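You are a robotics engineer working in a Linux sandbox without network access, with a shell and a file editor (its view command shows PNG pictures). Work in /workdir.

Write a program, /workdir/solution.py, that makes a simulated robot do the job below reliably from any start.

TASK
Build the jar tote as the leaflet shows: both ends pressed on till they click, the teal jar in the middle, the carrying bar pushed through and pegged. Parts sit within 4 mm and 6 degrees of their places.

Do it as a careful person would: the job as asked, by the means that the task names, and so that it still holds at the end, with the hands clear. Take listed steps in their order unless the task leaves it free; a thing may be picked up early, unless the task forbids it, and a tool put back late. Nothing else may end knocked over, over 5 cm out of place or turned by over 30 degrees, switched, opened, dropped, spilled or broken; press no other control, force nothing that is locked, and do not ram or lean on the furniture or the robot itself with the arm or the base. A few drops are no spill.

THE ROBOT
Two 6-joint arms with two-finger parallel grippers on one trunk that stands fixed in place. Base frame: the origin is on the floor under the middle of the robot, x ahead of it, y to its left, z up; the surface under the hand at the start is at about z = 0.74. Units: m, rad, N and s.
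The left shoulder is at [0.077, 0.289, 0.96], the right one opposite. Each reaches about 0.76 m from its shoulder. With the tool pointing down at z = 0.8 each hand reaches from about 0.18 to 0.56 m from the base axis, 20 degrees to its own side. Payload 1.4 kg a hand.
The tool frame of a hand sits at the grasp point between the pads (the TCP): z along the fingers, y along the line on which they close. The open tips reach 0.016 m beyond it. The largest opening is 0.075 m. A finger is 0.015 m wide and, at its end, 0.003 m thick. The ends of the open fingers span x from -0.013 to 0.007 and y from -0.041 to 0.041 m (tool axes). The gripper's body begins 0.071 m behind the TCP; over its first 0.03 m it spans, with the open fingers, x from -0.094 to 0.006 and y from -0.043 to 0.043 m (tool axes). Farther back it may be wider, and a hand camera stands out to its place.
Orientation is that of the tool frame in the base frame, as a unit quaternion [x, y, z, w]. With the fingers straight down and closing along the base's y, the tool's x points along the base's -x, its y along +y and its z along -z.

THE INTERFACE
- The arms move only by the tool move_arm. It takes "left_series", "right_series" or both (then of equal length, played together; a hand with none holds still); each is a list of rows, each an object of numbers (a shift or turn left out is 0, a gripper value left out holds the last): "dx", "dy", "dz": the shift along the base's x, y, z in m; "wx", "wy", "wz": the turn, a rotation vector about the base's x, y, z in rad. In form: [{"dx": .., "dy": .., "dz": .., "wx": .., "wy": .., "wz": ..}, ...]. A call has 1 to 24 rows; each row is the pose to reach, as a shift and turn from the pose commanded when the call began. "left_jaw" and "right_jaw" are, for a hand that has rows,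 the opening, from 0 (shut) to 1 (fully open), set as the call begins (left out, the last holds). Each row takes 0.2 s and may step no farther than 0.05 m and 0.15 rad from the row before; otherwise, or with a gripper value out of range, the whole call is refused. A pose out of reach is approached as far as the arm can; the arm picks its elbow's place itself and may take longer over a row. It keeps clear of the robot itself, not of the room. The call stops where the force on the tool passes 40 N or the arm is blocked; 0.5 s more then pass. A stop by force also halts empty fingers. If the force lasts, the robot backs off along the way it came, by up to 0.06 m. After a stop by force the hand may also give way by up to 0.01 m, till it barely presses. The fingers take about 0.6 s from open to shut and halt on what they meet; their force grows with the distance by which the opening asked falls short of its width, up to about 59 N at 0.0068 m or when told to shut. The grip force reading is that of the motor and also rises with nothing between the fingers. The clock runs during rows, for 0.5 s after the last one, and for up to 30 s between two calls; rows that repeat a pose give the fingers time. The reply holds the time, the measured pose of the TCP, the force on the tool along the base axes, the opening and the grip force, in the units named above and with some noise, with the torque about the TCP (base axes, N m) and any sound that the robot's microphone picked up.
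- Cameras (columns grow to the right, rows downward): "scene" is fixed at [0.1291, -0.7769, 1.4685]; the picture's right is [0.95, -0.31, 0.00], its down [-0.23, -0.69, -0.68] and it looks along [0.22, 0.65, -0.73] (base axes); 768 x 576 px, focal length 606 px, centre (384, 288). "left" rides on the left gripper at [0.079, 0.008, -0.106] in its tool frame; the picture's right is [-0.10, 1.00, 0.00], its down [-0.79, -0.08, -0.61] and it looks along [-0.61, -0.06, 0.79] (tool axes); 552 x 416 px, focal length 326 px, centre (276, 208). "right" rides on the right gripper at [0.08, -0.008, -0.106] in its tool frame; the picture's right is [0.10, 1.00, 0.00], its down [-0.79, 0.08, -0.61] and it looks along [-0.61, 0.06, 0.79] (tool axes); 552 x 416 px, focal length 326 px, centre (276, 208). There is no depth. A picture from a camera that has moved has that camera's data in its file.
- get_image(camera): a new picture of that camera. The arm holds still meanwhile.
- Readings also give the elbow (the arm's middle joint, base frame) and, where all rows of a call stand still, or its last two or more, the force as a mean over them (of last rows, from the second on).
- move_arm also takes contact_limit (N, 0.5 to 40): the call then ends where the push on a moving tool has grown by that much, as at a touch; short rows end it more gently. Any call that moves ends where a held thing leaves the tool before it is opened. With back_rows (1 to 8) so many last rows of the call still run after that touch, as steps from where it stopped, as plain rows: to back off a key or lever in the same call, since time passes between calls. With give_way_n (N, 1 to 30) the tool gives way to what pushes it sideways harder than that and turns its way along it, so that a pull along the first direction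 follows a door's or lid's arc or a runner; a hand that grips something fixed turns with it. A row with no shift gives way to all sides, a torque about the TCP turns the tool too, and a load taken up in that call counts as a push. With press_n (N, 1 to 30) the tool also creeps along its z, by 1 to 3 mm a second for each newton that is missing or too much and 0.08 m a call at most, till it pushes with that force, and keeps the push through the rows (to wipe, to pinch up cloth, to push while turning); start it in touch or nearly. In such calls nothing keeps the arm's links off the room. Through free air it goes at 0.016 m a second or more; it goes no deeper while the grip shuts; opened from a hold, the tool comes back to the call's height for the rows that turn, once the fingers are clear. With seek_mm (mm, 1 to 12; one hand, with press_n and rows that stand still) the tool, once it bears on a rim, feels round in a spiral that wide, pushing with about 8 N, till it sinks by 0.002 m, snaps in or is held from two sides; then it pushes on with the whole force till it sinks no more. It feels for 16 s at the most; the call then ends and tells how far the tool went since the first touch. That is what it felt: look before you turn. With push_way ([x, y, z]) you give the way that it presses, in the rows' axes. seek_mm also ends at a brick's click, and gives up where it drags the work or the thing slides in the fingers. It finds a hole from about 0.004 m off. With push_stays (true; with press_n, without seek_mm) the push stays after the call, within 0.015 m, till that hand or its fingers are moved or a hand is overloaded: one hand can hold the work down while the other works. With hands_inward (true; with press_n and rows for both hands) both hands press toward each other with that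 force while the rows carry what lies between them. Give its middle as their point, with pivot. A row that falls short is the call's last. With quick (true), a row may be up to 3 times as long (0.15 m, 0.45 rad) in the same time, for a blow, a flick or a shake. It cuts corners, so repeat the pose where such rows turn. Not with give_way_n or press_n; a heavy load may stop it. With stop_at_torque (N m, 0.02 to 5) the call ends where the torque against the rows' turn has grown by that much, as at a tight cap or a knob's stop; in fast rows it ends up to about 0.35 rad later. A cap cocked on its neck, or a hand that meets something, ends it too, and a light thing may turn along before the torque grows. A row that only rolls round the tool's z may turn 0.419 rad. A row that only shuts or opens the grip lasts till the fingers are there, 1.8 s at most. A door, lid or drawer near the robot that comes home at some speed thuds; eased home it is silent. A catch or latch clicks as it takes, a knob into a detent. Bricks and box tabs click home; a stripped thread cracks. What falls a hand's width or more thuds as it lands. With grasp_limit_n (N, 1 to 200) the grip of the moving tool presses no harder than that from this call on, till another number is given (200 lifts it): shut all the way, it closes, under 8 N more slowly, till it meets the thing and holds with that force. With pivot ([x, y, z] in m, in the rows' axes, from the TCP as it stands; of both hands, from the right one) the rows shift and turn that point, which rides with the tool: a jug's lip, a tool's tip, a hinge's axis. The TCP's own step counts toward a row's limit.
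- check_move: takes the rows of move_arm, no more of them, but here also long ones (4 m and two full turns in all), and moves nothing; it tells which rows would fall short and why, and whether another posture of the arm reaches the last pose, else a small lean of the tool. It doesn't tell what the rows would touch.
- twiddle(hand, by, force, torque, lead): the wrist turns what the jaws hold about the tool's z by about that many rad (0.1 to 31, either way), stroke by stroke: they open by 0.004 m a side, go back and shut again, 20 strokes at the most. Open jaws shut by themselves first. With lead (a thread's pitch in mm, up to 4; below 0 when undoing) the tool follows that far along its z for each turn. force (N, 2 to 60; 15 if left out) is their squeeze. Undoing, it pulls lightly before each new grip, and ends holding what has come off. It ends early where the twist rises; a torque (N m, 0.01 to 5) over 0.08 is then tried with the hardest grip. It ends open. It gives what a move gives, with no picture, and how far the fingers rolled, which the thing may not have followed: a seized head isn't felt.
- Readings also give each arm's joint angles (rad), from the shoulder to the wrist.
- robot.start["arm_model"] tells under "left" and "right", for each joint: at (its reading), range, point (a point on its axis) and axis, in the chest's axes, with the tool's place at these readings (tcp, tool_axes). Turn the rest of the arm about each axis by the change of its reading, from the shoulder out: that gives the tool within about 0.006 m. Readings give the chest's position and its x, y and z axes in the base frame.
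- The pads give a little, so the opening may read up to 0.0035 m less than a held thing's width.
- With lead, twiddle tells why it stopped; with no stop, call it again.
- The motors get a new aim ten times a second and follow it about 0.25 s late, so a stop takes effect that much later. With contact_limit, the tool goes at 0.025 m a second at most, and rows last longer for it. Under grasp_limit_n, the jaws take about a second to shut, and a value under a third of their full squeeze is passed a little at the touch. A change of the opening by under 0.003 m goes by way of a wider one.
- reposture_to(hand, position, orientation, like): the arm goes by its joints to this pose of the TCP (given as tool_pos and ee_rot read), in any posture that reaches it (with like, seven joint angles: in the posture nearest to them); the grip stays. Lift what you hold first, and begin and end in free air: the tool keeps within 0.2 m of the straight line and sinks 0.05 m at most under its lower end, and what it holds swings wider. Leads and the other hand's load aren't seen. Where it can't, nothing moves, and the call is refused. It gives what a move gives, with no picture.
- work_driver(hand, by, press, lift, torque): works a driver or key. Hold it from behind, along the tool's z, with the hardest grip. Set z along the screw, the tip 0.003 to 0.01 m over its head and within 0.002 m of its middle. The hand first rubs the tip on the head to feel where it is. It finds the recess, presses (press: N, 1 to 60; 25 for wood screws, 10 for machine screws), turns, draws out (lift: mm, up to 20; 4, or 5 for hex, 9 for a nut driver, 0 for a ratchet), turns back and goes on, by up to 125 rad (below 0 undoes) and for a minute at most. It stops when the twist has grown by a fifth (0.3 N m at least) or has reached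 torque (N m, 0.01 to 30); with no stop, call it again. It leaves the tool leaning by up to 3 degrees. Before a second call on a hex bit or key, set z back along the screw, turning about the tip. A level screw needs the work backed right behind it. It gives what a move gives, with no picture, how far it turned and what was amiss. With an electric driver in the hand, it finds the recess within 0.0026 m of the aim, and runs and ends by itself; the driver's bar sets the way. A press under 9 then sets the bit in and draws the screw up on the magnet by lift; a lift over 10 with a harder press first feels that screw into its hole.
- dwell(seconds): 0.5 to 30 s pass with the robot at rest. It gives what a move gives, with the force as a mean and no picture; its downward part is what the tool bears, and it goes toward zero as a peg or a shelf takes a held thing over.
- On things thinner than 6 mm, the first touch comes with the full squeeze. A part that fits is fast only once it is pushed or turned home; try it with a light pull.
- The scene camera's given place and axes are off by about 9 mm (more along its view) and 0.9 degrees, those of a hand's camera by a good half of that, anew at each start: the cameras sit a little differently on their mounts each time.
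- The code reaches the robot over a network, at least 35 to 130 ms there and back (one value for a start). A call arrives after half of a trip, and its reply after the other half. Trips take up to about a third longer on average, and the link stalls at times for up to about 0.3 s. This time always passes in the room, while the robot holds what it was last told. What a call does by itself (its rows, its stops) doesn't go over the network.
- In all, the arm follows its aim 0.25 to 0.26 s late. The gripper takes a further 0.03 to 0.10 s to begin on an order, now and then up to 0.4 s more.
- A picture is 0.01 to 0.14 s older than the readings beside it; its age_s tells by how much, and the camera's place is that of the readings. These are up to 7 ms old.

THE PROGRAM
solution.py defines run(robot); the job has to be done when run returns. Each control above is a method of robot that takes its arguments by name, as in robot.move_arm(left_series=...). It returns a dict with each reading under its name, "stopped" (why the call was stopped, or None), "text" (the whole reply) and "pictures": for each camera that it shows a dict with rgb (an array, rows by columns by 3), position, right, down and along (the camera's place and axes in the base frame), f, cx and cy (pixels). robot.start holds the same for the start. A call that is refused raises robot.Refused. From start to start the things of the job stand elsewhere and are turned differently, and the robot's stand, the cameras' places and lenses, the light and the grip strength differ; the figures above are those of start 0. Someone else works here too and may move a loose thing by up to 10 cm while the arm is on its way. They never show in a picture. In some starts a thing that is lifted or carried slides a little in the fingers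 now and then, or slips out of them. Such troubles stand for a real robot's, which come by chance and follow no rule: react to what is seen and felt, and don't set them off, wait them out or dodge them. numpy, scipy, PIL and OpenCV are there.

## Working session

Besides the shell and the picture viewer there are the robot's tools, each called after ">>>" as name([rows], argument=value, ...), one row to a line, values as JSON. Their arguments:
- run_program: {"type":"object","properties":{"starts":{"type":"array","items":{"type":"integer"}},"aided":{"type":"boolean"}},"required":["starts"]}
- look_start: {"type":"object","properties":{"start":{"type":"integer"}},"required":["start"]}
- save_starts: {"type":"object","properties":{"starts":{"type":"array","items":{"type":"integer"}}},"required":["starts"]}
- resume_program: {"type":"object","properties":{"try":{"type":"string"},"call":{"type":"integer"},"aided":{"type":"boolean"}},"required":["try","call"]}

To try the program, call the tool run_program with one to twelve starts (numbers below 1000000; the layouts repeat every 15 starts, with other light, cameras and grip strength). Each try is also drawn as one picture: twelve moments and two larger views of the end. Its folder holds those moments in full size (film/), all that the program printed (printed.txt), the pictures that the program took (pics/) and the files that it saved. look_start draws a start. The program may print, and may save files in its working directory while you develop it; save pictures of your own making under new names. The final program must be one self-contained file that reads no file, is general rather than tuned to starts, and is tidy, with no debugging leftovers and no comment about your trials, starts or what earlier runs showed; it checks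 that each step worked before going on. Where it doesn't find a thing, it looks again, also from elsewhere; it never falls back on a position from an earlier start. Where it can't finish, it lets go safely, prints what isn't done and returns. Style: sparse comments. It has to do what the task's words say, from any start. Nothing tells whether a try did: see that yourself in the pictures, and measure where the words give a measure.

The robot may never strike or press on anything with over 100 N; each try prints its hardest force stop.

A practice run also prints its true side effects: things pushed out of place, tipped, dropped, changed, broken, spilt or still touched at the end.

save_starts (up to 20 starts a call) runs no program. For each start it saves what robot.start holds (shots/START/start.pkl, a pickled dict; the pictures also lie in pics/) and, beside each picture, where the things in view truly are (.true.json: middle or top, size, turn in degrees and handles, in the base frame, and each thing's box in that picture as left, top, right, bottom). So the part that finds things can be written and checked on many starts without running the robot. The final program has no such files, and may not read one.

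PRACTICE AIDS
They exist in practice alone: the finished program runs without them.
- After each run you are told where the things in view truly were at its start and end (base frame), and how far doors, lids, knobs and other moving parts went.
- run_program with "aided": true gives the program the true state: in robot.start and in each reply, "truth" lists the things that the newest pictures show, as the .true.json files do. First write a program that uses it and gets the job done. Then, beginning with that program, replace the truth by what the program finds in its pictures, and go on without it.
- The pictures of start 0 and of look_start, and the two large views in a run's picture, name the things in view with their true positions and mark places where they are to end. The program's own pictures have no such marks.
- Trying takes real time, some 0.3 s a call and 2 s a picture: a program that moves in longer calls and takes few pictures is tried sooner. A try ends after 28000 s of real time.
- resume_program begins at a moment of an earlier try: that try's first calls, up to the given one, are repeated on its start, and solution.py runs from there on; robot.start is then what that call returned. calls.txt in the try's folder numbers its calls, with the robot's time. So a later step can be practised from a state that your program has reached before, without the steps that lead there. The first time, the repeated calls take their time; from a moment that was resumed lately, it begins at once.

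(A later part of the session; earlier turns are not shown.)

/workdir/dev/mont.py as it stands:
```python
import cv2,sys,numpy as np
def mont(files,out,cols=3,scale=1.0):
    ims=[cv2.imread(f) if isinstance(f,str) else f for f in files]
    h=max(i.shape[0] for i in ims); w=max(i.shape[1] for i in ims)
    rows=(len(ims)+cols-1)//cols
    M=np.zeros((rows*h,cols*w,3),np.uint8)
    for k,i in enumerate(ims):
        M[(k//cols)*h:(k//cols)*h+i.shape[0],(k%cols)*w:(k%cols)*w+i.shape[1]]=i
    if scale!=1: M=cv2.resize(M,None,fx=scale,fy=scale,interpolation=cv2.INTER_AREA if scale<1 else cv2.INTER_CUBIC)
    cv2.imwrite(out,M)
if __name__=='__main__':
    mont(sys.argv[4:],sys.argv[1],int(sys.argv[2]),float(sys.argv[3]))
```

View /workdir/dev/m1.png

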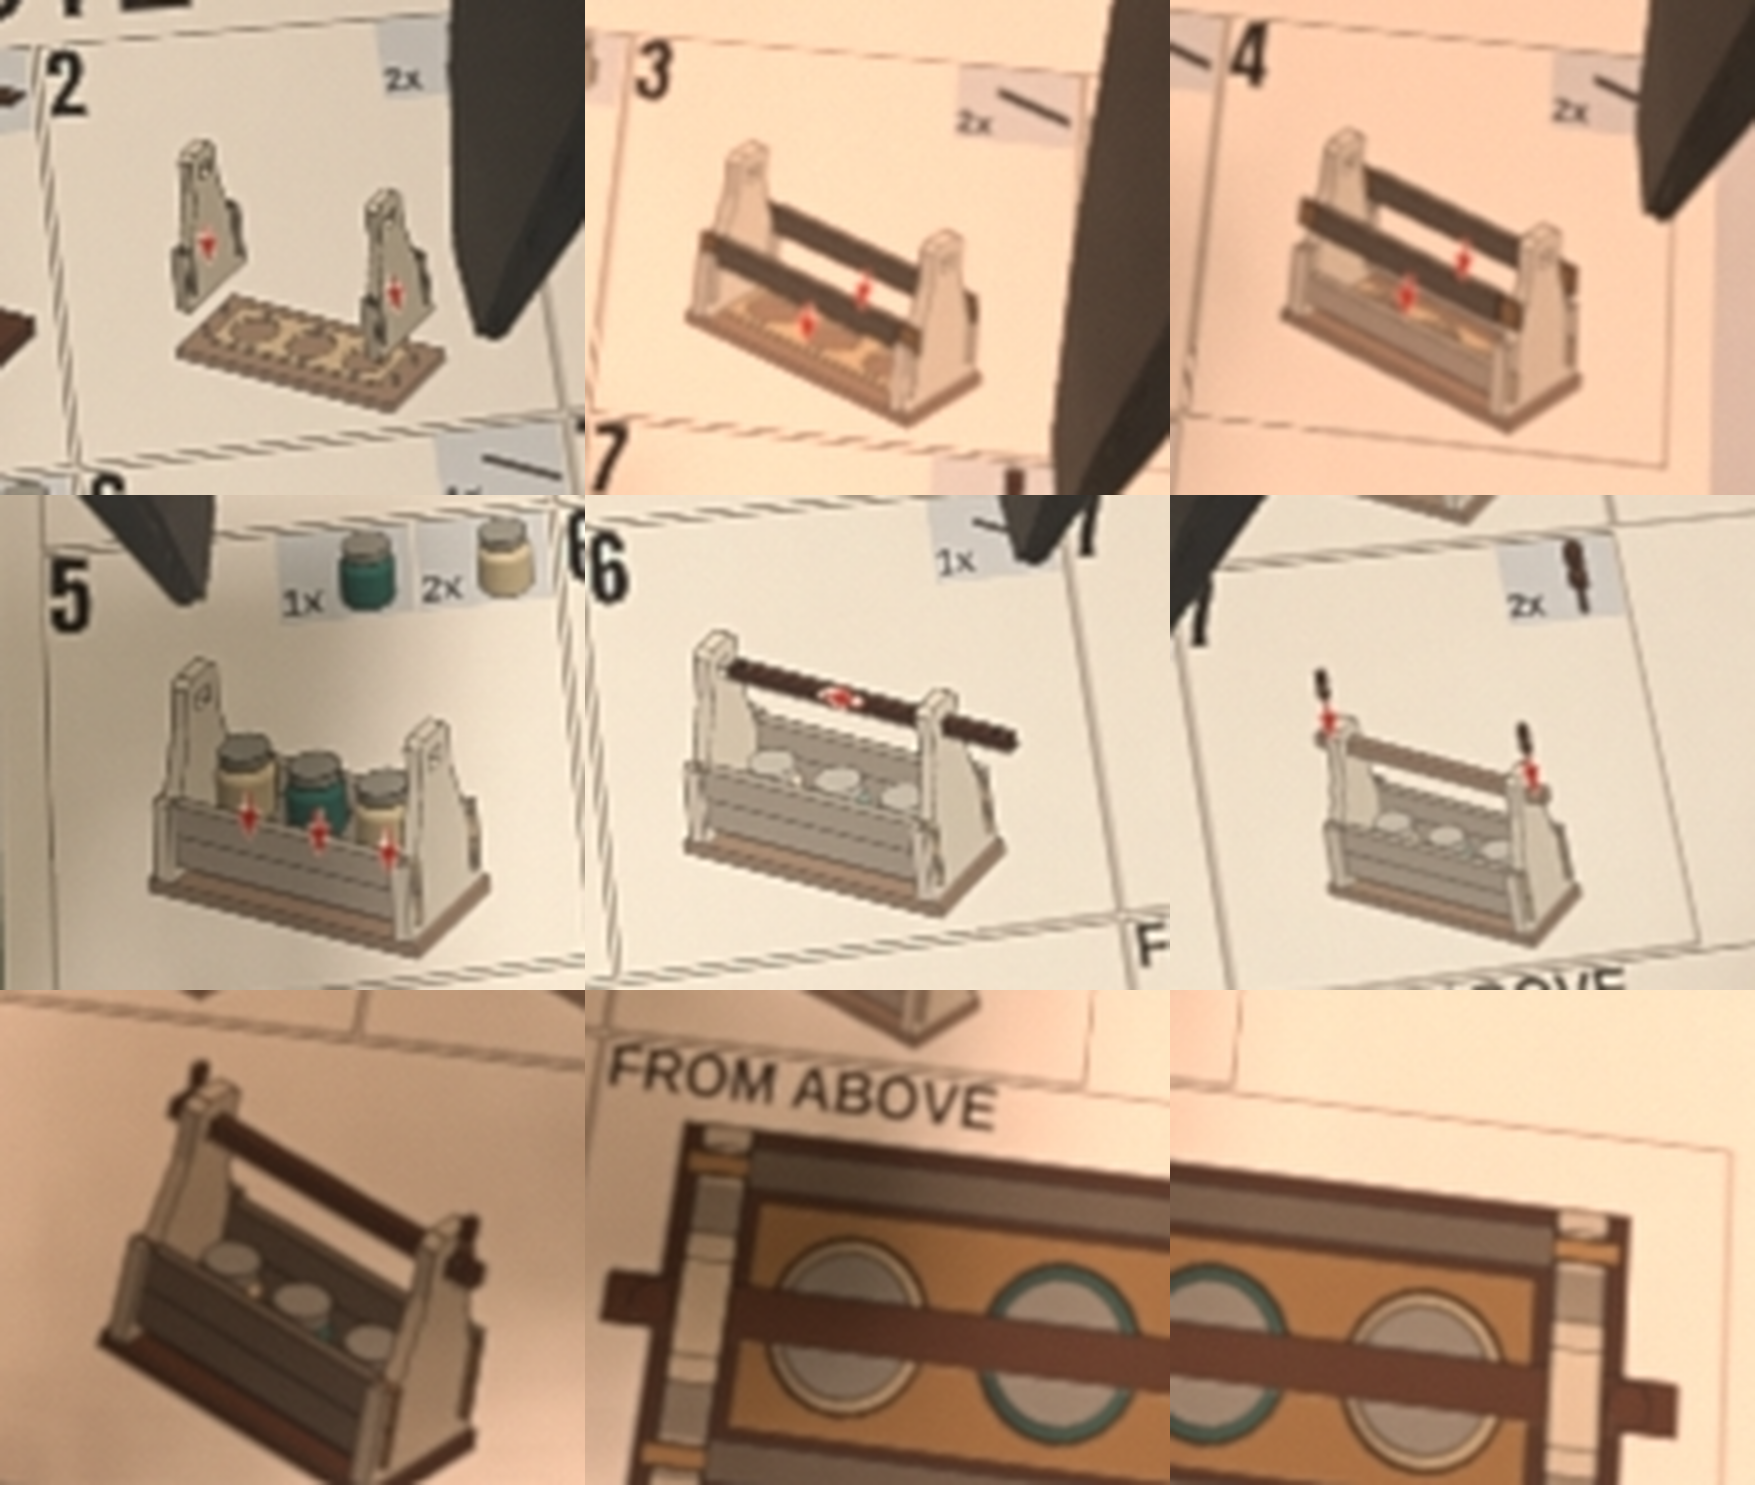

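```bash
cd /workdir; cat > dev/kin0.py <<'E'
import numpy as np, pickle
from scipy.spatial.transform import Rotation as Rot
J=[0,1,3,4,5,6]
def rotm(a,t):
    K=np.array([[0,-a[2],a[1]],[a[2],0,-a[0]],[-a[1],a[0],0]])
    return np.eye(3)+np.sin(t)*K+(1-np.cos(t))*K@K
class Kin:
    def __init__(s,start,h):
        m=start['arm_model'][h]
        c=np.array(start['chest position']); A=np.array(start['chest axes']).T
        s.at=np.array(m['at'])[J]; s.rng=np.array(m['range'])[J]
        s.pt=np.array(m['point'])[J]@A.T+c; s.ax=np.array(m['axis'])[J]@A.T
        s.ax/=np.linalg.norm(s.ax,axis=1)[:,None]
        s.tcp=A@np.array(m['tcp'])+c; s.R=Rot.from_matrix(A@np.array(m['tool_axes']).T).as_matrix()
    def fk(s,q,full=False):
        R=np.eye(3); t=np.zeros(3); P=[];Ax=[]
        for i in range(6):
            P.append(R@s.pt[i]+t); Ax.append(R@s.ax[i])
            Q=rotm(s.ax[i],q[i]-s.at[i])
            t=t+R@(s.pt[i]-Q@s.pt[i]); R=R@Q
        p=R@s.tcp+t; Rt=R@s.R
        if not full: return p,Rt
        P=np.array(P);Ax=np.array(Ax)
        return p,Rt,np.vstack([np.cross(Ax,p-P).T,Ax.T]),P,Ax
    def ik(s,p,R,q=None):
        q=s.at.copy() if q is None else np.array(q,float)
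        for it in range(100):
            p0,R0,Jm,_,_=s.fk(q,True)
            e=np.r_[p-p0,0.3*Rot.from_matrix(R@R0.T).as_rotvec()]
            if np.linalg.norm(e)<1e-5: break
            Jm=Jm*np.array([1,1,1,.3,.3,.3])[:,None]
            dq=np.linalg.solve(Jm.T@Jm+1e-4*np.eye(6),Jm.T@e)
            dq*=min(1,0.3/np.abs(dq).max())
            q=np.clip(q+dq,s.rng[:,0],s.rng[:,1])
        return q,np.linalg.norm(e)
if __name__=='__main__':
    np.set_printoptions(precision=4,suppress=True)
    for st in (0,1,4):
        d=pickle.load(open(f'/workdir/shots/{st}/start.pkl','rb'))
        for h in ('left','right'):
            k=Kin(d,h)
            p,R,Jm,P,Ax=k.fk(np.array([0,0,np.pi/2,np.pi/2,np.pi/2,0]),True)
            print(st,h,p,R.ravel());print(P.T);print(Ax.T)
E
python3 dev/kin0.py
python3 - <<'E'
import pickle,numpy as np
from scipy.spatial.transform import Rotation as Rot
np.set_printoptions(precision=4,suppress=True,linewidth=200)
for st in range(15):
    d=pickle.load(open(f'/workdir/shots/{st}/start.pkl','rb'))
    for h in ('left','right'):
        p=np.array(d[h+'_tool_pos']);R=Rot.from_quat(d[h+'_ee_rot']).as_matrix();c=d['pictures'][h]
        print(st,h,p,R.T@(c['position']-p),R.T@c['right'],R.T@c['along'],c['f'],c['cx'],c['cy'],c['rgb'].shape)
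E
```

```text
0 left [0.281  0.3001 1.0437] [-1.      0.     -0.0001  0.      1.     -0.      0.0001 -0.     -1.    ]
[[0.06   0.08   0.08   0.325  0.3645 0.325 ]
 [0.3001 0.3001 0.3    0.3001 0.3001 0.3001]
 [0.9191 0.96   1.224  1.284  1.21   1.1747]]
[[ 0.     -0.0001 -0.0001 -0.0001  1.      0.0001]
 [ 0.      1.      1.      1.      0.0001  0.    ]
 [-1.      0.      0.     -0.     -0.0001  1.    ]]
0 right [ 0.281  -0.2999  1.0437] [-1.  0.  0.  0.  1.  0. -0.  0. -1.]
[[ 0.06    0.08    0.08    0.325   0.3645  0.325 ]
 [-0.2999 -0.2998 -0.2999 -0.2999 -0.2999 -0.2999]
 [ 0.9191  0.96    1.224   1.284   1.21    1.1747]]
[[ 0. -0. -0. -0. -1.  0.]
 [ 0.  1.  1.  1. -0.  0.]
 [ 1.  0. -0. -0. -0. -1.]]
1 left [0.2809 0.3    1.0436] [-1.      0.0001  0.      0.0001  1.      0.0001 -0.      0.0001 -1.    ]
[[0.0599 0.08   0.0799 0.3249 0.3644 0.3249]
 [0.3    0.3    0.2999 0.3    0.3    0.3   ]
 [0.919  0.9599 1.2239 1.2838 1.2099 1.1745]]
[[ 0.     -0.     -0.     -0.      1.     -0.    ]
 [ 0.      1.      1.      1.     -0.     -0.    ]
 [-1.      0.      0.      0.     -0.0001  1.    ]]
1 right [ 0.2809 -0.3     1.0436] [-1.     -0.      0.0001 -0.      1.     -0.     -0.0001 -0.     -1.    ]
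[[ 0.0599  0.0799  0.0799  0.3249  0.3644  0.3249]
 [-0.3    -0.2999 -0.3    -0.2999 -0.3    -0.3   ]
 [ 0.919   0.9599  1.2239  1.2839  1.2099  1.1746]]
[[ 0.      0.0001  0.0001  0.0001 -1.      0.0001]
 [ 0.      1.      1.      1.      0.0001  0.    ]
 [ 1.      0.      0.     -0.     -0.0001 -1.    ]]
4 left [0.2809 0.3001 1.0436] [-1.      0.0001  0.0001  0.0001  1.      0.     -0.0001  0.     -1.    ]
[[0.0599 0.0799 0.0798 0.3248 0.3644 0.3249]
 [0.3001 0.3001 0.3001 0.3001 0.3001 0.3001]
 [0.919  0.9599 1.2239 1.2839 1.2099 1.1746]]
[[ 0.      0.      0.      0.      1.     -0.0001]
 [ 0.      1.      1.      1.     -0.     -0.    ]
 [-1.      0.      0.     -0.      0.0001  1.    ]]
4 right [ 0.2809 -0.2999  1.0436] [-1.  0.  0.  0.  1.  0. -0.  0. -1.]
[[ 0.0599  0.0799  0.08    0.3249  0.3644  0.3249]
 [-0.2999 -0.2998 -0.2999 -0.2999 -0.2999 -0.2999]
 [ 0.919   0.9599  1.2239  1.2839  1.2099  1.1746]]
[[ 0.      0.0001  0.0001  0.0001 -1.      0.    ]
 [ 0.      1.      1.      1.      0.      0.    ]
 [ 1.      0.     -0.     -0.      0.     -1.    ]]
0 left [0.312  0.1157 0.9584] [ 0.0796  0.0075 -0.1062] [-0.0976  0.9953  0.0009] [-0.6088 -0.0606  0.791 ] 325.5 276.0 208.0 (416, 552, 3)
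0 right [ 0.3172 -0.1024  0.9584] [ 0.0785 -0.0074 -0.1076] [0.0958 0.9954 0.0001] [-0.6097  0.0587  0.7904] 325.5 276.0 208.0 (416, 552, 3)
1 left [0.3162 0.1098 0.9903] [ 0.0795  0.0077 -0.1061] [-0.0967  0.9953  0.0012] [-0.6074 -0.06    0.7922] 325.5 276.0 208.0 (416, 552, 3)
1 right [ 0.2571 -0.4667  0.9996] [ 0.0787 -0.0075 -0.1074] [0.0985 0.9951 0.0001] [-0.6067  0.06    0.7927] 325.5 276.0 208.0 (416, 552, 3)
2 left [0.3497 0.1754 0.9588] [ 0.0792  0.0078 -0.1064] [-0.0961  0.9954 -0.0002] [-0.6092 -0.0587  0.7908] 325.5 276.0 208.0 (416, 552, 3)
2 right [ 0.2573 -0.4658  1.0078] [ 0.0799 -0.0078 -0.1077] [0.0979 0.9953 0.0009] [-0.6096  0.0592  0.7905] 325.5 276.0 208.0 (416, 552, 3)
3 left [0.3026 0.1431 0.9577] [ 0.0793  0.0082 -0.1059] [-0.0962  0.9954  0.003 ] [-0.6097 -0.0614  0.7902] 325.5 276.0 208.0 (416, 552, 3)
3 right [ 0.3449 -0.1893  0.958 ] [ 0.0802 -0.0082 -0.1076] [0.0988 0.995  0.0004] [-0.61    0.0604  0.7901] 325.5 276.0 208.0 (416, 552, 3)
4 left [0.3224 0.2257 0.986 ] [ 0.0792  0.0079 -0.1061] [-0.0979  0.9952  0.0004] [-0.6076 -0.0601  0.7919] 325.5 276.0 208.0 (416, 552, 3)
4 right [ 0.2684 -0.053   0.9585] [ 0.0806 -0.0072 -0.1073] [ 0.0971  0.9953 -0.0005] [-0.6085  0.0598  0.7913] 325.5 276.0 208.0 (416, 552, 3)
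5 left [0.3521 0.1806 0.9587] [ 0.08    0.0077 -0.106 ] [-0.0977  0.9952  0.0015] [-0.6081 -0.0608  0.7915] 325.5 276.0 208.0 (416, 552, 3)
5 right [ 0.2658 -0.0659  0.9865] [ 0.0786 -0.0082 -0.1074] [ 0.0971  0.9953 -0.0008] [-0.6091  0.06    0.7908] 325.5 276.0 208.0 (416, 552, 3)
6 left [0.2936 0.1618 0.9931] [ 0.0806  0.0082 -0.1052] [-0.0963  0.9954  0.0007] [-0.6087 -0.0594  0.7912] 325.5 276.0 208.0 (416, 552, 3)
6 right [ 0.2971 -0.1533  1.0058] [ 0.0794 -0.0087 -0.1076] [ 0.0982  0.9952 -0.0018] [-0.6084  0.0615  0.7913] 325.5 276.0 208.0 (416, 552, 3)
7 left [0.3283 0.218  0.9866] [ 0.0792  0.0077 -0.1062] [-0.0974  0.9953  0.0014] [-0.6085 -0.0607  0.7913] 325.5 276.0 208.0 (416, 552, 3)
7 right [ 0.3182 -0.0973  0.9809] [ 0.0802 -0.007  -0.1075] [0.0973 0.9952 0.0009] [-0.6094  0.0589  0.7907] 325.5 276.0 208.0 (416, 552, 3)
8 left [0.3048 0.1318 0.9853] [ 0.0791  0.0076 -0.1062] [-0.0959  0.9954  0.0008] [-0.6083 -0.0593  0.7915] 325.5 276.0 208.0 (416, 552, 3)
8 right [ 0.3013 -0.1435  0.9925] [ 0.0802 -0.007  -0.1074] [0.0968 0.9953 0.0005] [-0.6082  0.0588  0.7916] 325.5 276.0 208.0 (416, 552, 3)
9 left [0.3496 0.1864 0.9585] [ 0.0803  0.0081 -0.1058] [-0.0975  0.9952  0.0024] [-0.6092 -0.0615  0.7906] 325.5 276.0 208.0 (416, 552, 3)
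9 right [ 0.2679 -0.4612  0.9566] [ 0.0785 -0.008  -0.1078] [0.0977 0.9952 0.0006] [-0.607   0.0591  0.7925] 325.5 276.0 208.0 (416, 552, 3)
10 left [0.3092 0.1227 0.9584] [ 0.0798  0.008  -0.1061] [-0.0973  0.9953 -0.0001] [-0.6096 -0.0595  0.7905] 325.5 276.0 208.0 (416, 552, 3)
10 right [ 0.3033 -0.1381  0.9582] [ 0.0796 -0.009  -0.1077] [ 0.0957  0.9954 -0.0008] [-0.6092  0.0593  0.7908] 325.5 276.0 208.0 (416, 552, 3)
11 left [0.3579 0.1697 0.959 ] [ 0.0829  0.008  -0.1038] [-0.0977  0.9952  0.0012] [-0.6097 -0.0608  0.7902] 325.5 276.0 208.0 (416, 552, 3)
11 right [ 0.3498 -0.1815  0.9581] [ 0.0793 -0.0084 -0.1076] [0.0953 0.9954 0.0006] [-0.6101  0.058   0.7902] 325.5 276.0 208.0 (416, 552, 3)
12 left [0.3677 0.2437 0.9583] [ 0.0796  0.0072 -0.1061] [-0.0965  0.9953 -0.0005] [-0.6092 -0.0586  0.7909] 325.5 276.0 208.0 (416, 552, 3)
12 right [ 0.3236 -0.0829  0.9583] [ 0.0793 -0.0071 -0.1075] [ 0.0976  0.9952 -0.0009] [-0.6096  0.0605  0.7903] 325.5 276.0 208.0 (416, 552, 3)
13 left [0.2969 0.1476 1.0117] [ 0.0792  0.0079 -0.106 ] [-0.098   0.9952 -0.0003] [-0.6075 -0.0596  0.792 ] 325.5 276.0 208.0 (416, 552, 3)
13 right [ 0.2564 -0.0899  1.0216] [ 0.0801 -0.0073 -0.1071] [0.0968 0.9952 0.0004] [-0.6085  0.0589  0.7914] 325.5 276.0 208.0 (416, 552, 3)
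14 left [0.3046 0.1274 0.9813] [ 0.0796  0.0078 -0.1059] [-0.0949  0.9955  0.0008] [-0.6093 -0.0588  0.7907] 325.5 276.0 208.0 (416, 552, 3)
14 right [ 0.2982 -0.1494  0.9784] [ 0.0784 -0.008  -0.1077] [ 0.0984  0.9952 -0.0007] [-0.6087  0.0607  0.7911] 325.5 276.0 208.0 (416, 552, 3)
```

```bash
cd /workdir; cat > dev/explib.py <<'E'
import numpy as np, cv2, pickle, sys, time
from scipy.spatial.transform import Rotation as Rot
sys.path.insert(0,'/workdir/dev')
from kin0 import *
np.set_printoptions(precision=4,suppress=True,linewidth=200)
DOWN=np.array([[-1,0,0],[0,1,0],[0,0,-1.]])
def rz(a): return Rot.from_rotvec([0,0,a]).as_matrix()
def ry(a): return Rot.from_rotvec([0,a,0]).as_matrix()
def rx(a): return Rot.from_rotvec([a,0,0]).as_matrix()
CAMP={'left':np.array([.0795,.008,-.106]),'right':np.array([.0795,-.008,-.1075])}
def lookpose(h,T,az,el,d,off=18,roll=0):
    az,el,off=np.radians([az,el,off])
    u=np.array([np.cos(az)*np.cos(el),np.sin(az)*np.cos(el),-np.sin(el)])
    R=rz(az)@ry(-(np.pi/2-el-off))@DOWN
    R=Rot.from_rotvec(u*np.radians(roll)).as_matrix()@R
    return np.array(T)-d*u-R@CAMP[h],R
class Bot:
    def __init__(s,robot):
        s.r=robot; s.last=robot.start; s.n=0; s.log=[]
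        s.kin={h:Kin(pickle.load(open('/workdir/shots/0/start.pkl','rb')),h) for h in ('left','right')}
    def pose(s,h):
        return np.array(s.last[h+'_tool_pos']),Rot.from_quat(s.last[h+'_ee_rot']).as_matrix()
    def q(s,h): return np.array(s.last[h+'_joint angles'])[J]
    def rows(s,h,rows,jaw=None,**kw):
        a={h+'_series':[dict(zip(('dx','dy','dz','wx','wy','wz'),map(float,r))) for r in rows]}
        if jaw is not None: a[h+'_jaw']=jaw
        s.last=s.r.move_arm(**a,**kw)
        return s.last
    def go(s,h,p,R,jaw=None,step=0.04,**kw):
        p0,R0=s.pose(h)
        d=np.array(p)-p0; w=Rot.from_matrix(R@R0.T).as_rotvec()
        n=int(max(1,np.ceil(max(np.linalg.norm(d)/step,np.linalg.norm(w)/0.14))))
        assert n<=24
        return s.rows(h,[np.r_[d,w]*(k+1)/n for k in range(n)],jaw,**kw)
    def goj(s,h,p,R,jaw=None,lift=0.0):
        k=s.kin[h]; q0=s.q(h)
        q1,e=k.ik(np.array(p),R,q0)
        if e>1e-3:
            q1,e=k.ik(np.array(p),R)
        if e>1e-3: print('unreachable',h,p,q1,e); return None
        for n in range(1,25):
            P=[k.fk(q0+(q1-q0)*i/n) for i in range(n+1)]
            if all(np.linalg.norm(a[0]-b[0])<.045 and np.linalg.norm(Rot.from_matrix(a[1]@b[1].T).as_rotvec())<.135 for a,b in zip(P,P[1:])): break
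        rows=[np.r_[a[0]-P[0][0],Rot.from_matrix(a[1]@P[0][1].T).as_rotvec()] for a in P[1:]]
        return s.rows(h,rows,jaw)
    def pic(s,c,tag=''):
        r=s.r.get_image(camera=c)
        s.log.append(dict(tag=tag,cam=c,pic=r['pictures'][c],truth=r.get('truth'),state={k:v for k,v in s.last.items() if k not in('pictures','truth')}))
        return r['pictures'][c]
    def save(s):
        pickle.dump(s.log,open('log.pkl','wb'))
E
python3 - <<'E'
import sys; sys.path.insert(0,'/workdir/dev')
from explib import *
d=pickle.load(open('/workdir/shots/0/start.pkl','rb'))
K={h:Kin(d,h) for h in ('left','right')}
for h,T,az,el,dd in [('right',(.508,.189,.84),81,30,.27),('right',(.508,.189,.84),70,35,.25),('right',(.508,.189,.86),60,45,.22),('right',(.508,.189,.80),50,30,.25),('left',(.513,.224,.84),0,40,.25),('left',(.513,.224,.84),-20,70,.26),('left',(.513,.224,.82),-60,35,.27),('left',(.513,.224,.82),-90,35,.27),
  ('right',(.384,-.14,.755),60,40,.18),('right',(.384,-.14,.755),0,70,.17),('right',(.384,-.024,.755),0,75,.28),('right',(.24,-.507,.766),-50,45,.17),('right',(.31,-.492,.766),-30,30,.2),('right',(.33,-.315,.77),0,50,.2)]:
    p,R=lookpose(h,T,az,el,dd)
    print(h,T,az,el,p,*K[h].ik(p,R))
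E
```

```text
right (0.508, 0.189, 0.84) 81 30 [0.484  0.0887 0.9483] [ 0.6469  0.8981  0.7579  0.9102  1.0881 -0.6214] 4.692998791853655e-06
right (0.508, 0.189, 0.84) 70 35 [0.4743 0.1198 0.9454] [ 0.7409  1.056   0.448   1.0486  1.2888 -0.3948] 3.981425150632766e-06
right (0.508, 0.189, 0.86) 60 45 [0.4831 0.1619 0.9559] [ 0.8161  1.1181  0.3349  1.1795  1.4672 -0.2036] 0.06113966093085747
right (0.508, 0.189, 0.8) 50 30 [0.4469 0.1286 0.8983] [ 0.8307  0.7569  1.2358  0.4163  1.5428 -0.0312] 2.774711235822184e-06
left (0.513, 0.224, 0.84) 0 40 [0.4451 0.216  0.9529] [0.2465 0.1422 1.8311 0.6234 1.7004 0.2103] 4.492634154270009e-07
left (0.513, 0.224, 0.84) -20 70 [0.5048 0.2185 0.9812] [ 0.1947  0.9378  0.445   1.4897  1.5656 -0.1547] 0.11782923441937537
left (0.513, 0.224, 0.82) -60 35 [0.4591 0.3013 0.9381] [-0.1555  0.3199  1.6577  0.8991  0.9746 -1.1208] 3.007048884718944e-07
left (0.513, 0.224, 0.82) -90 35 [0.505  0.3179 0.9381] [-0.1838  0.8159  0.8757  1.5359  0.9377 -1.7994] 0.019289764011620785
right (0.384, -0.14, 0.755) 60 40 [ 0.3703 -0.1477  0.8217] [ 0.363   0.2337  2.2865  0.1704  1.2293 -0.6051] 1.0560387881193698e-06
right (0.384, -0.14, 0.755) 0 70 [ 0.4091 -0.132   0.8101] [0.4091 0.7096 1.5461 0.8538 1.5847 0.4089] 1.6805825196953694e-06
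right (0.384, -0.024, 0.755) 0 75 [ 0.3853 -0.016   0.9139] [0.6443 0.8879 0.8236 1.472  1.5394 0.6436] 1.390253490390249e-06
right (0.24, -0.507, 0.766) -50 45 [ 0.2458 -0.5014  0.8265] [-0.8189 -0.03    2.5452  0.1557  1.5952  0.0479] 3.215127070346085e-06
right (0.31, -0.492, 0.766) -30 30 [ 0.2775 -0.464   0.8393] [-0.6958 -0.2353  2.781  -0.1297  1.456  -0.1285] 4.1487274292459784e-06
right (0.33, -0.315, 0.77) 0 50 [ 0.3154 -0.307   0.8533] [-0.0303 -0.1137  2.4649  0.4066  1.5595 -0.0281] 1.670136825469347e-07
```

```bash
cd /workdir; python3 - <<'E'
import sys; sys.path.insert(0,'/workdir/dev')
from explib import *
d=pickle.load(open('/workdir/shots/0/start.pkl','rb'))
K={h:Kin(d,h) for h in ('left','right')}
k=K['left']
for tilt in (-20,-10,0,10,20,30,45,60,90):
    s=''
    for z in (0.76,0.80,0.85,0.9,0.93,0.95,0.98,1.0,1.03,1.06):
        ok=[]
        q=None
        for r in np.arange(0.06,0.8,0.01):
            q,e=k.ik(np.array([0.06+r,0.3,z]),ry(-np.radians(tilt))@DOWN,np.array([0,0.5,1.5,0.5,1.57,0]) if not ok else q)
            if e<1e-3: ok.append(r)
        s+=' z%.2f:%.2f-%.2f'%(z,min(ok,default=0),max(ok,default=0))
    print(tilt,s)
E
```

```text
-20  z0.76:0.06-0.40 z0.80:0.06-0.39 z0.85:0.06-0.37 z0.90:0.06-0.33 z0.93:0.06-0.29 z0.95:0.06-0.26 z0.98:0.00-0.00 z1.00:0.00-0.00 z1.03:0.00-0.00 z1.06:0.00-0.00
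-10  z0.76:0.06-0.45 z0.80:0.06-0.44 z0.85:0.06-0.42 z0.90:0.06-0.39 z0.93:0.06-0.36 z0.95:0.06-0.34 z0.98:0.08-0.29 z1.00:0.15-0.22 z1.03:0.00-0.00 z1.06:0.00-0.00
0  z0.76:0.06-0.49 z0.80:0.06-0.48 z0.85:0.06-0.47 z0.90:0.06-0.45 z0.93:0.06-0.43 z0.95:0.06-0.41 z0.98:0.07-0.38 z1.00:0.10-0.35 z1.03:0.17-0.27 z1.06:0.00-0.00
10  z0.76:0.10-0.53 z0.80:0.06-0.52 z0.85:0.06-0.51 z0.90:0.06-0.50 z0.93:0.06-0.48 z0.95:0.06-0.47 z0.98:0.06-0.45 z1.00:0.07-0.43 z1.03:0.11-0.39 z1.06:0.17-0.33
20  z0.76:0.14-0.57 z0.80:0.09-0.57 z0.85:0.06-0.56 z0.90:0.06-0.54 z0.93:0.06-0.53 z0.95:0.06-0.52 z0.98:0.06-0.50 z1.00:0.06-0.49 z1.03:0.08-0.47 z1.06:0.12-0.43
30  z0.76:0.19-0.61 z0.80:0.15-0.61 z0.85:0.07-0.60 z0.90:0.06-0.59 z0.93:0.06-0.57 z0.95:0.06-0.57 z0.98:0.06-0.55 z1.00:0.06-0.54 z1.03:0.07-0.52 z1.06:0.09-0.50
45  z0.76:0.25-0.67 z0.80:0.24-0.67 z0.85:0.14-0.66 z0.90:0.11-0.65 z0.93:0.09-0.64 z0.95:0.07-0.63 z0.98:0.06-0.62 z1.00:0.06-0.61 z1.03:0.06-0.59 z1.06:0.06-0.57
60  z0.76:0.32-0.72 z0.80:0.30-0.72 z0.85:0.28-0.72 z0.90:0.18-0.71 z0.93:0.17-0.70 z0.95:0.16-0.70 z0.98:0.13-0.69 z1.00:0.11-0.68 z1.03:0.07-0.67 z1.06:0.06-0.65
90  z0.76:0.58-0.75 z0.80:0.56-0.76 z0.85:0.53-0.77 z0.90:0.47-0.77 z0.93:0.39-0.77 z0.95:0.34-0.77 z0.98:0.32-0.77 z1.00:0.24-0.77 z1.03:0.23-0.76 z1.06:0.21-0.75
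```

```bash
cd /workdir; cat > solution.py <<'E'
import sys; sys.path.insert(0,'/workdir/dev')
from explib import *
def run(robot):
    b=Bot(robot)
    def look(h,T,az,el,d,**k):
        p,R=lookpose(h,T,az,el,d,**k)
        if b.goj(h,p,R) is None: return
        b.rows(h,[np.zeros(6)])
        b.pic(h,str((T,az,el,d)))
    b.goj('left',[0.25,0.45,1.0],DOWN)
    look('right',(.508,.189,.86),81,25,.27)
    look('right',(.508,.189,.86),70,30,.22)
    look('right',(.508,.189,.80),81,25,.24,off=14)
    look('right',(.508,.189,.80),50,30,.25)
    look('right',(.47,.19,.80),40,40,.2)
    look('right',(.384,-.024,.755),0,75,.28)
    look('right',(.384,-.14,.755),60,40,.18)
    look('right',(.384,-.14,.755),0,70,.17)
    look('right',(.481,-.155,.755),0,60,.17)
    look('right',(.481,-.155,.755),30,30,.19)
    look('right',(.53,-.245,.755),0,60,.17)
    look('right',(.36,-.315,.77),0,45,.25)
    look('right',(.31,-.492,.766),-30,30,.2)
    look('right',(.24,-.507,.766),-50,45,.17)
    b.goj('right',[0.25,-0.45,1.0],DOWN)
    b.pic('scene')
    look('left',(.513,.224,.84),-60,35,.27)
    look('left',(.513,.224,.84),-9,40,.25)
    look('left',(.513,.224,.84),-20,55,.25,off=10)
    look('left',(.47,.25,.80),-9,45,.2,off=10)
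    look('left',(.47,.25,.80),-40,30,.2,off=10)
    b.save()
E
```

```text
(no output)
```

>>> run_program(starts=[0], aided=true)

```text
start 0: the program ran to its end; ended at 53 s after 57 calls; force stops 0; side effects: none; picture: runs/004_start0/film.png
truly, at the start (base frame, m): tote floor middle [0.384, -0.024, 0.751], turned -91.0 degrees; turned peg middle [0.24, -0.507, 0.766], turned 113.0 degrees; turned peg middle [0.31, -0.492, 0.766], turned 152.0 degrees; side slat middle [0.481, -0.038, 0.754], turned -93.0 degrees; side slat middle [0.293, 0.004, 0.754], turned -90.0 degrees; side slat middle [0.237, 0.205, 0.754], turned -94.0 degrees; side slat middle [0.396, 0.268, 0.754], turned 96.0 degrees; painted jar middle [0.447, -0.324, 0.77], turned -41.0 degrees; painted jar middle [0.257, -0.313, 0.77], turned 3.0 degrees; painted jar middle [0.33, -0.315, 0.77], turned -101.0 degrees; carrying bar middle [0.402, -0.235, 0.748], turned -5.0 degrees; tote end middle [0.519, 0.258, 0.833], turned -99.0 degrees; tote end middle [0.508, 0.189, 0.833], turned -99.0 degrees; slotted stand middle [0.513, 0.224, 0.758], turned -99.0 degrees; peg block middle [0.295, -0.405, 0.754], turned -90.0 degrees; leaflet middle [0.713, 0.013, 0.873], turned -87.0 degrees
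truly, at the end (base frame, m): tote floor middle [0.384, -0.024, 0.751], turned -91.0 degrees; turned peg middle [0.24, -0.507, 0.766], turned 113.0 degrees; turned peg middle [0.31, -0.492, 0.766], turned 152.0 degrees; side slat middle [0.481, -0.038, 0.754], turned -93.0 degrees; side slat middle [0.293, 0.004, 0.754], turned -90.0 degrees; side slat middle [0.237, 0.205, 0.754], turned -94.0 degrees; side slat middle [0.396, 0.268, 0.754], turned 96.0 degrees; painted jar middle [0.447, -0.324, 0.77], turned -41.0 degrees; painted jar middle [0.257, -0.313, 0.77], turned 3.0 degrees; painted jar middle [0.33, -0.315, 0.77], turned -101.0 degrees; carrying bar middle [0.402, -0.235, 0.748], turned -5.0 degrees; tote end middle [0.519, 0.258, 0.833], turned -99.0 degrees; tote end middle [0.508, 0.189, 0.833], turned -99.0 degrees; slotted stand middle [0.513, 0.224, 0.758], turned -99.0 degrees; peg block middle [0.295, -0.405, 0.754], turned -90.0 degrees; small pink t-shirt middle [0.372, -0.606, 0.766]
unreachable right [0.4428 0.1776 0.8795] [0.9127 1.2246 0.3679 0.9954 1.6838 0.1823] 0.008822136579662371
```

```bash
cd /workdir; python3 - <<'E'
import cv2,sys,pickle
sys.path.insert(0,'dev')
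from mont import mont
L=pickle.load(open('runs/004_start0/log.pkl','rb'))
ims=[]
for i,l in enumerate(L):
    print(i,l['cam'],l['tag'])
    if l['cam']=='scene': continue
    im=l['pic']['rgb'][::-1,::-1,::-1].copy()
    cv2.putText(im,str(i),(5,20),0,0.7,(0,255,255),2)
    ims.append(im)
mont(ims[:9],'dev/m1.png',3,1.15)
mont(ims[9:],'dev/m2.png',3,1.15)
print(L[0]['truth'])
E
```

```text
0 right ((0.508, 0.189, 0.86), 81, 25, 0.27)
1 right ((0.508, 0.189, 0.86), 70, 30, 0.22)
2 right ((0.508, 0.189, 0.8), 81, 25, 0.24)
3 right ((0.508, 0.189, 0.8), 50, 30, 0.25)
4 right ((0.384, -0.024, 0.755), 0, 75, 0.28)
5 right ((0.384, -0.14, 0.755), 60, 40, 0.18)
6 right ((0.384, -0.14, 0.755), 0, 70, 0.17)
7 right ((0.481, -0.155, 0.755), 0, 60, 0.17)
8 right ((0.481, -0.155, 0.755), 30, 30, 0.19)
9 right ((0.53, -0.245, 0.755), 0, 60, 0.17)
10 right ((0.36, -0.315, 0.77), 0, 45, 0.25)
11 right ((0.31, -0.492, 0.766), -30, 30, 0.2)
12 right ((0.24, -0.507, 0.766), -50, 45, 0.17)
13 scene 
14 left ((0.513, 0.224, 0.84), -60, 35, 0.27)
15 left ((0.513, 0.224, 0.84), -9, 40, 0.25)
16 left ((0.513, 0.224, 0.84), -20, 55, 0.25)
17 left ((0.47, 0.25, 0.8), -9, 45, 0.2)
18 left ((0.47, 0.25, 0.8), -40, 30, 0.2)
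[{'name': 'tote floor', 'centre': [0.384, -0.024, 0.751], 'size': [0.26, 0.11, 0.023], 'yaw': -91.0, 'tilt': 0, 'foot_top_z': [0.74, 0.763]}, {'name': 'turned peg', 'centre': [0.24, -0.507, 0.766], 'size': [0.014, 0.014, 0.053], 'yaw': 113.0, 'tilt': 0, 'foot_top_z': [0.74, 0.793]}, {'name': 'turned peg', 'centre': [0.31, -0.492, 0.766], 'size': [0.014, 0.014, 0.053], 'yaw': 152.0, 'tilt': 0, 'foot_top_z': [0.74, 0.793]}, {'name': 'side slat', 'centre': [0.481, -0.038, 0.754], 'size': [0.254, 0.012, 0.028], 'yaw': -93.0, 'tilt': 0, 'foot_top_z': [0.74, 0.768]}, {'name': 'side slat', 'centre': [0.293, 0.004, 0.754], 'size': [0.254, 0.012, 0.028], 'yaw': -90.0, 'tilt': 0, 'foot_top_z': [0.74, 0.768]}, {'name': 'side slat', 'centre': [0.237, 0.205, 0.754], 'size': [0.254, 0.012, 0.028], 'yaw': -94.0, 'tilt': 0, 'foot_top_z': [0.74, 0.768]}, {'name': 'side slat', 'centre': [0.396, 0.268, 0.754], 'size': [0.254, 0.012, 0.028], 'yaw': 96.0, 'tilt': 0, 'foot_top_z': [0.74, 0.768]}, {'name': 'painted jar', 'centre': [0.447, -0.324, 0.77], 'size': [0.05, 0.05, 0.06], 'yaw': -41.0, 'tilt': 0, 'foot_top_z': [0.74, 0.8]}, {'name': 'painted jar', 'centre': [0.257, -0.313, 0.77], 'size': [0.05, 0.05, 0.06], 'yaw': 3.0, 'tilt': 0, 'foot_top_z': [0.74, 0.8]}, {'name': 'painted jar', 'centre': [0.33, -0.315, 0.77], 'size': [0.05, 0.05, 0.06], 'yaw': -101.0, 'tilt': 0, 'foot_top_z': [0.74, 0.8]}, {'name': 'carrying bar', 'centre': [0.402, -0.235, 0.748], 'size': [0.294, 0.016, 0.016], 'yaw': -5.0, 'tilt': 0, 'foot_top_z': [0.74, 0.756]}, {'name': 'tote end', 'centre': [0.519, 0.258, 0.833], 'size': [0.016, 0.11, 0.171], 'yaw': -99.0, 'tilt': 0, 'foot_top_z': [0.748, 0.919]}, {'name': 'tote end', 'centre': [0.508, 0.189, 0.833], 'size': [0.016, 0.11, 0.171], 'yaw': -99.0, 'tilt': 0, 'foot_top_z':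 [0.748, 0.919]}, {'name': 'slotted stand', 'centre': [0.513, 0.224, 0.758], 'size': [0.13, 0.13, 0.036], 'yaw': -99.0, 'tilt': 0, 'foot_top_z': [0.74, 0.776]}, {'name': 'leaflet', 'centre': [0.713, 0.013, 0.873], 'size': [0.42, 0.193, 0.265], 'yaw': -87.0, 'tilt': 0, 'foot_top_z': [0.74, 1.005]}]
```

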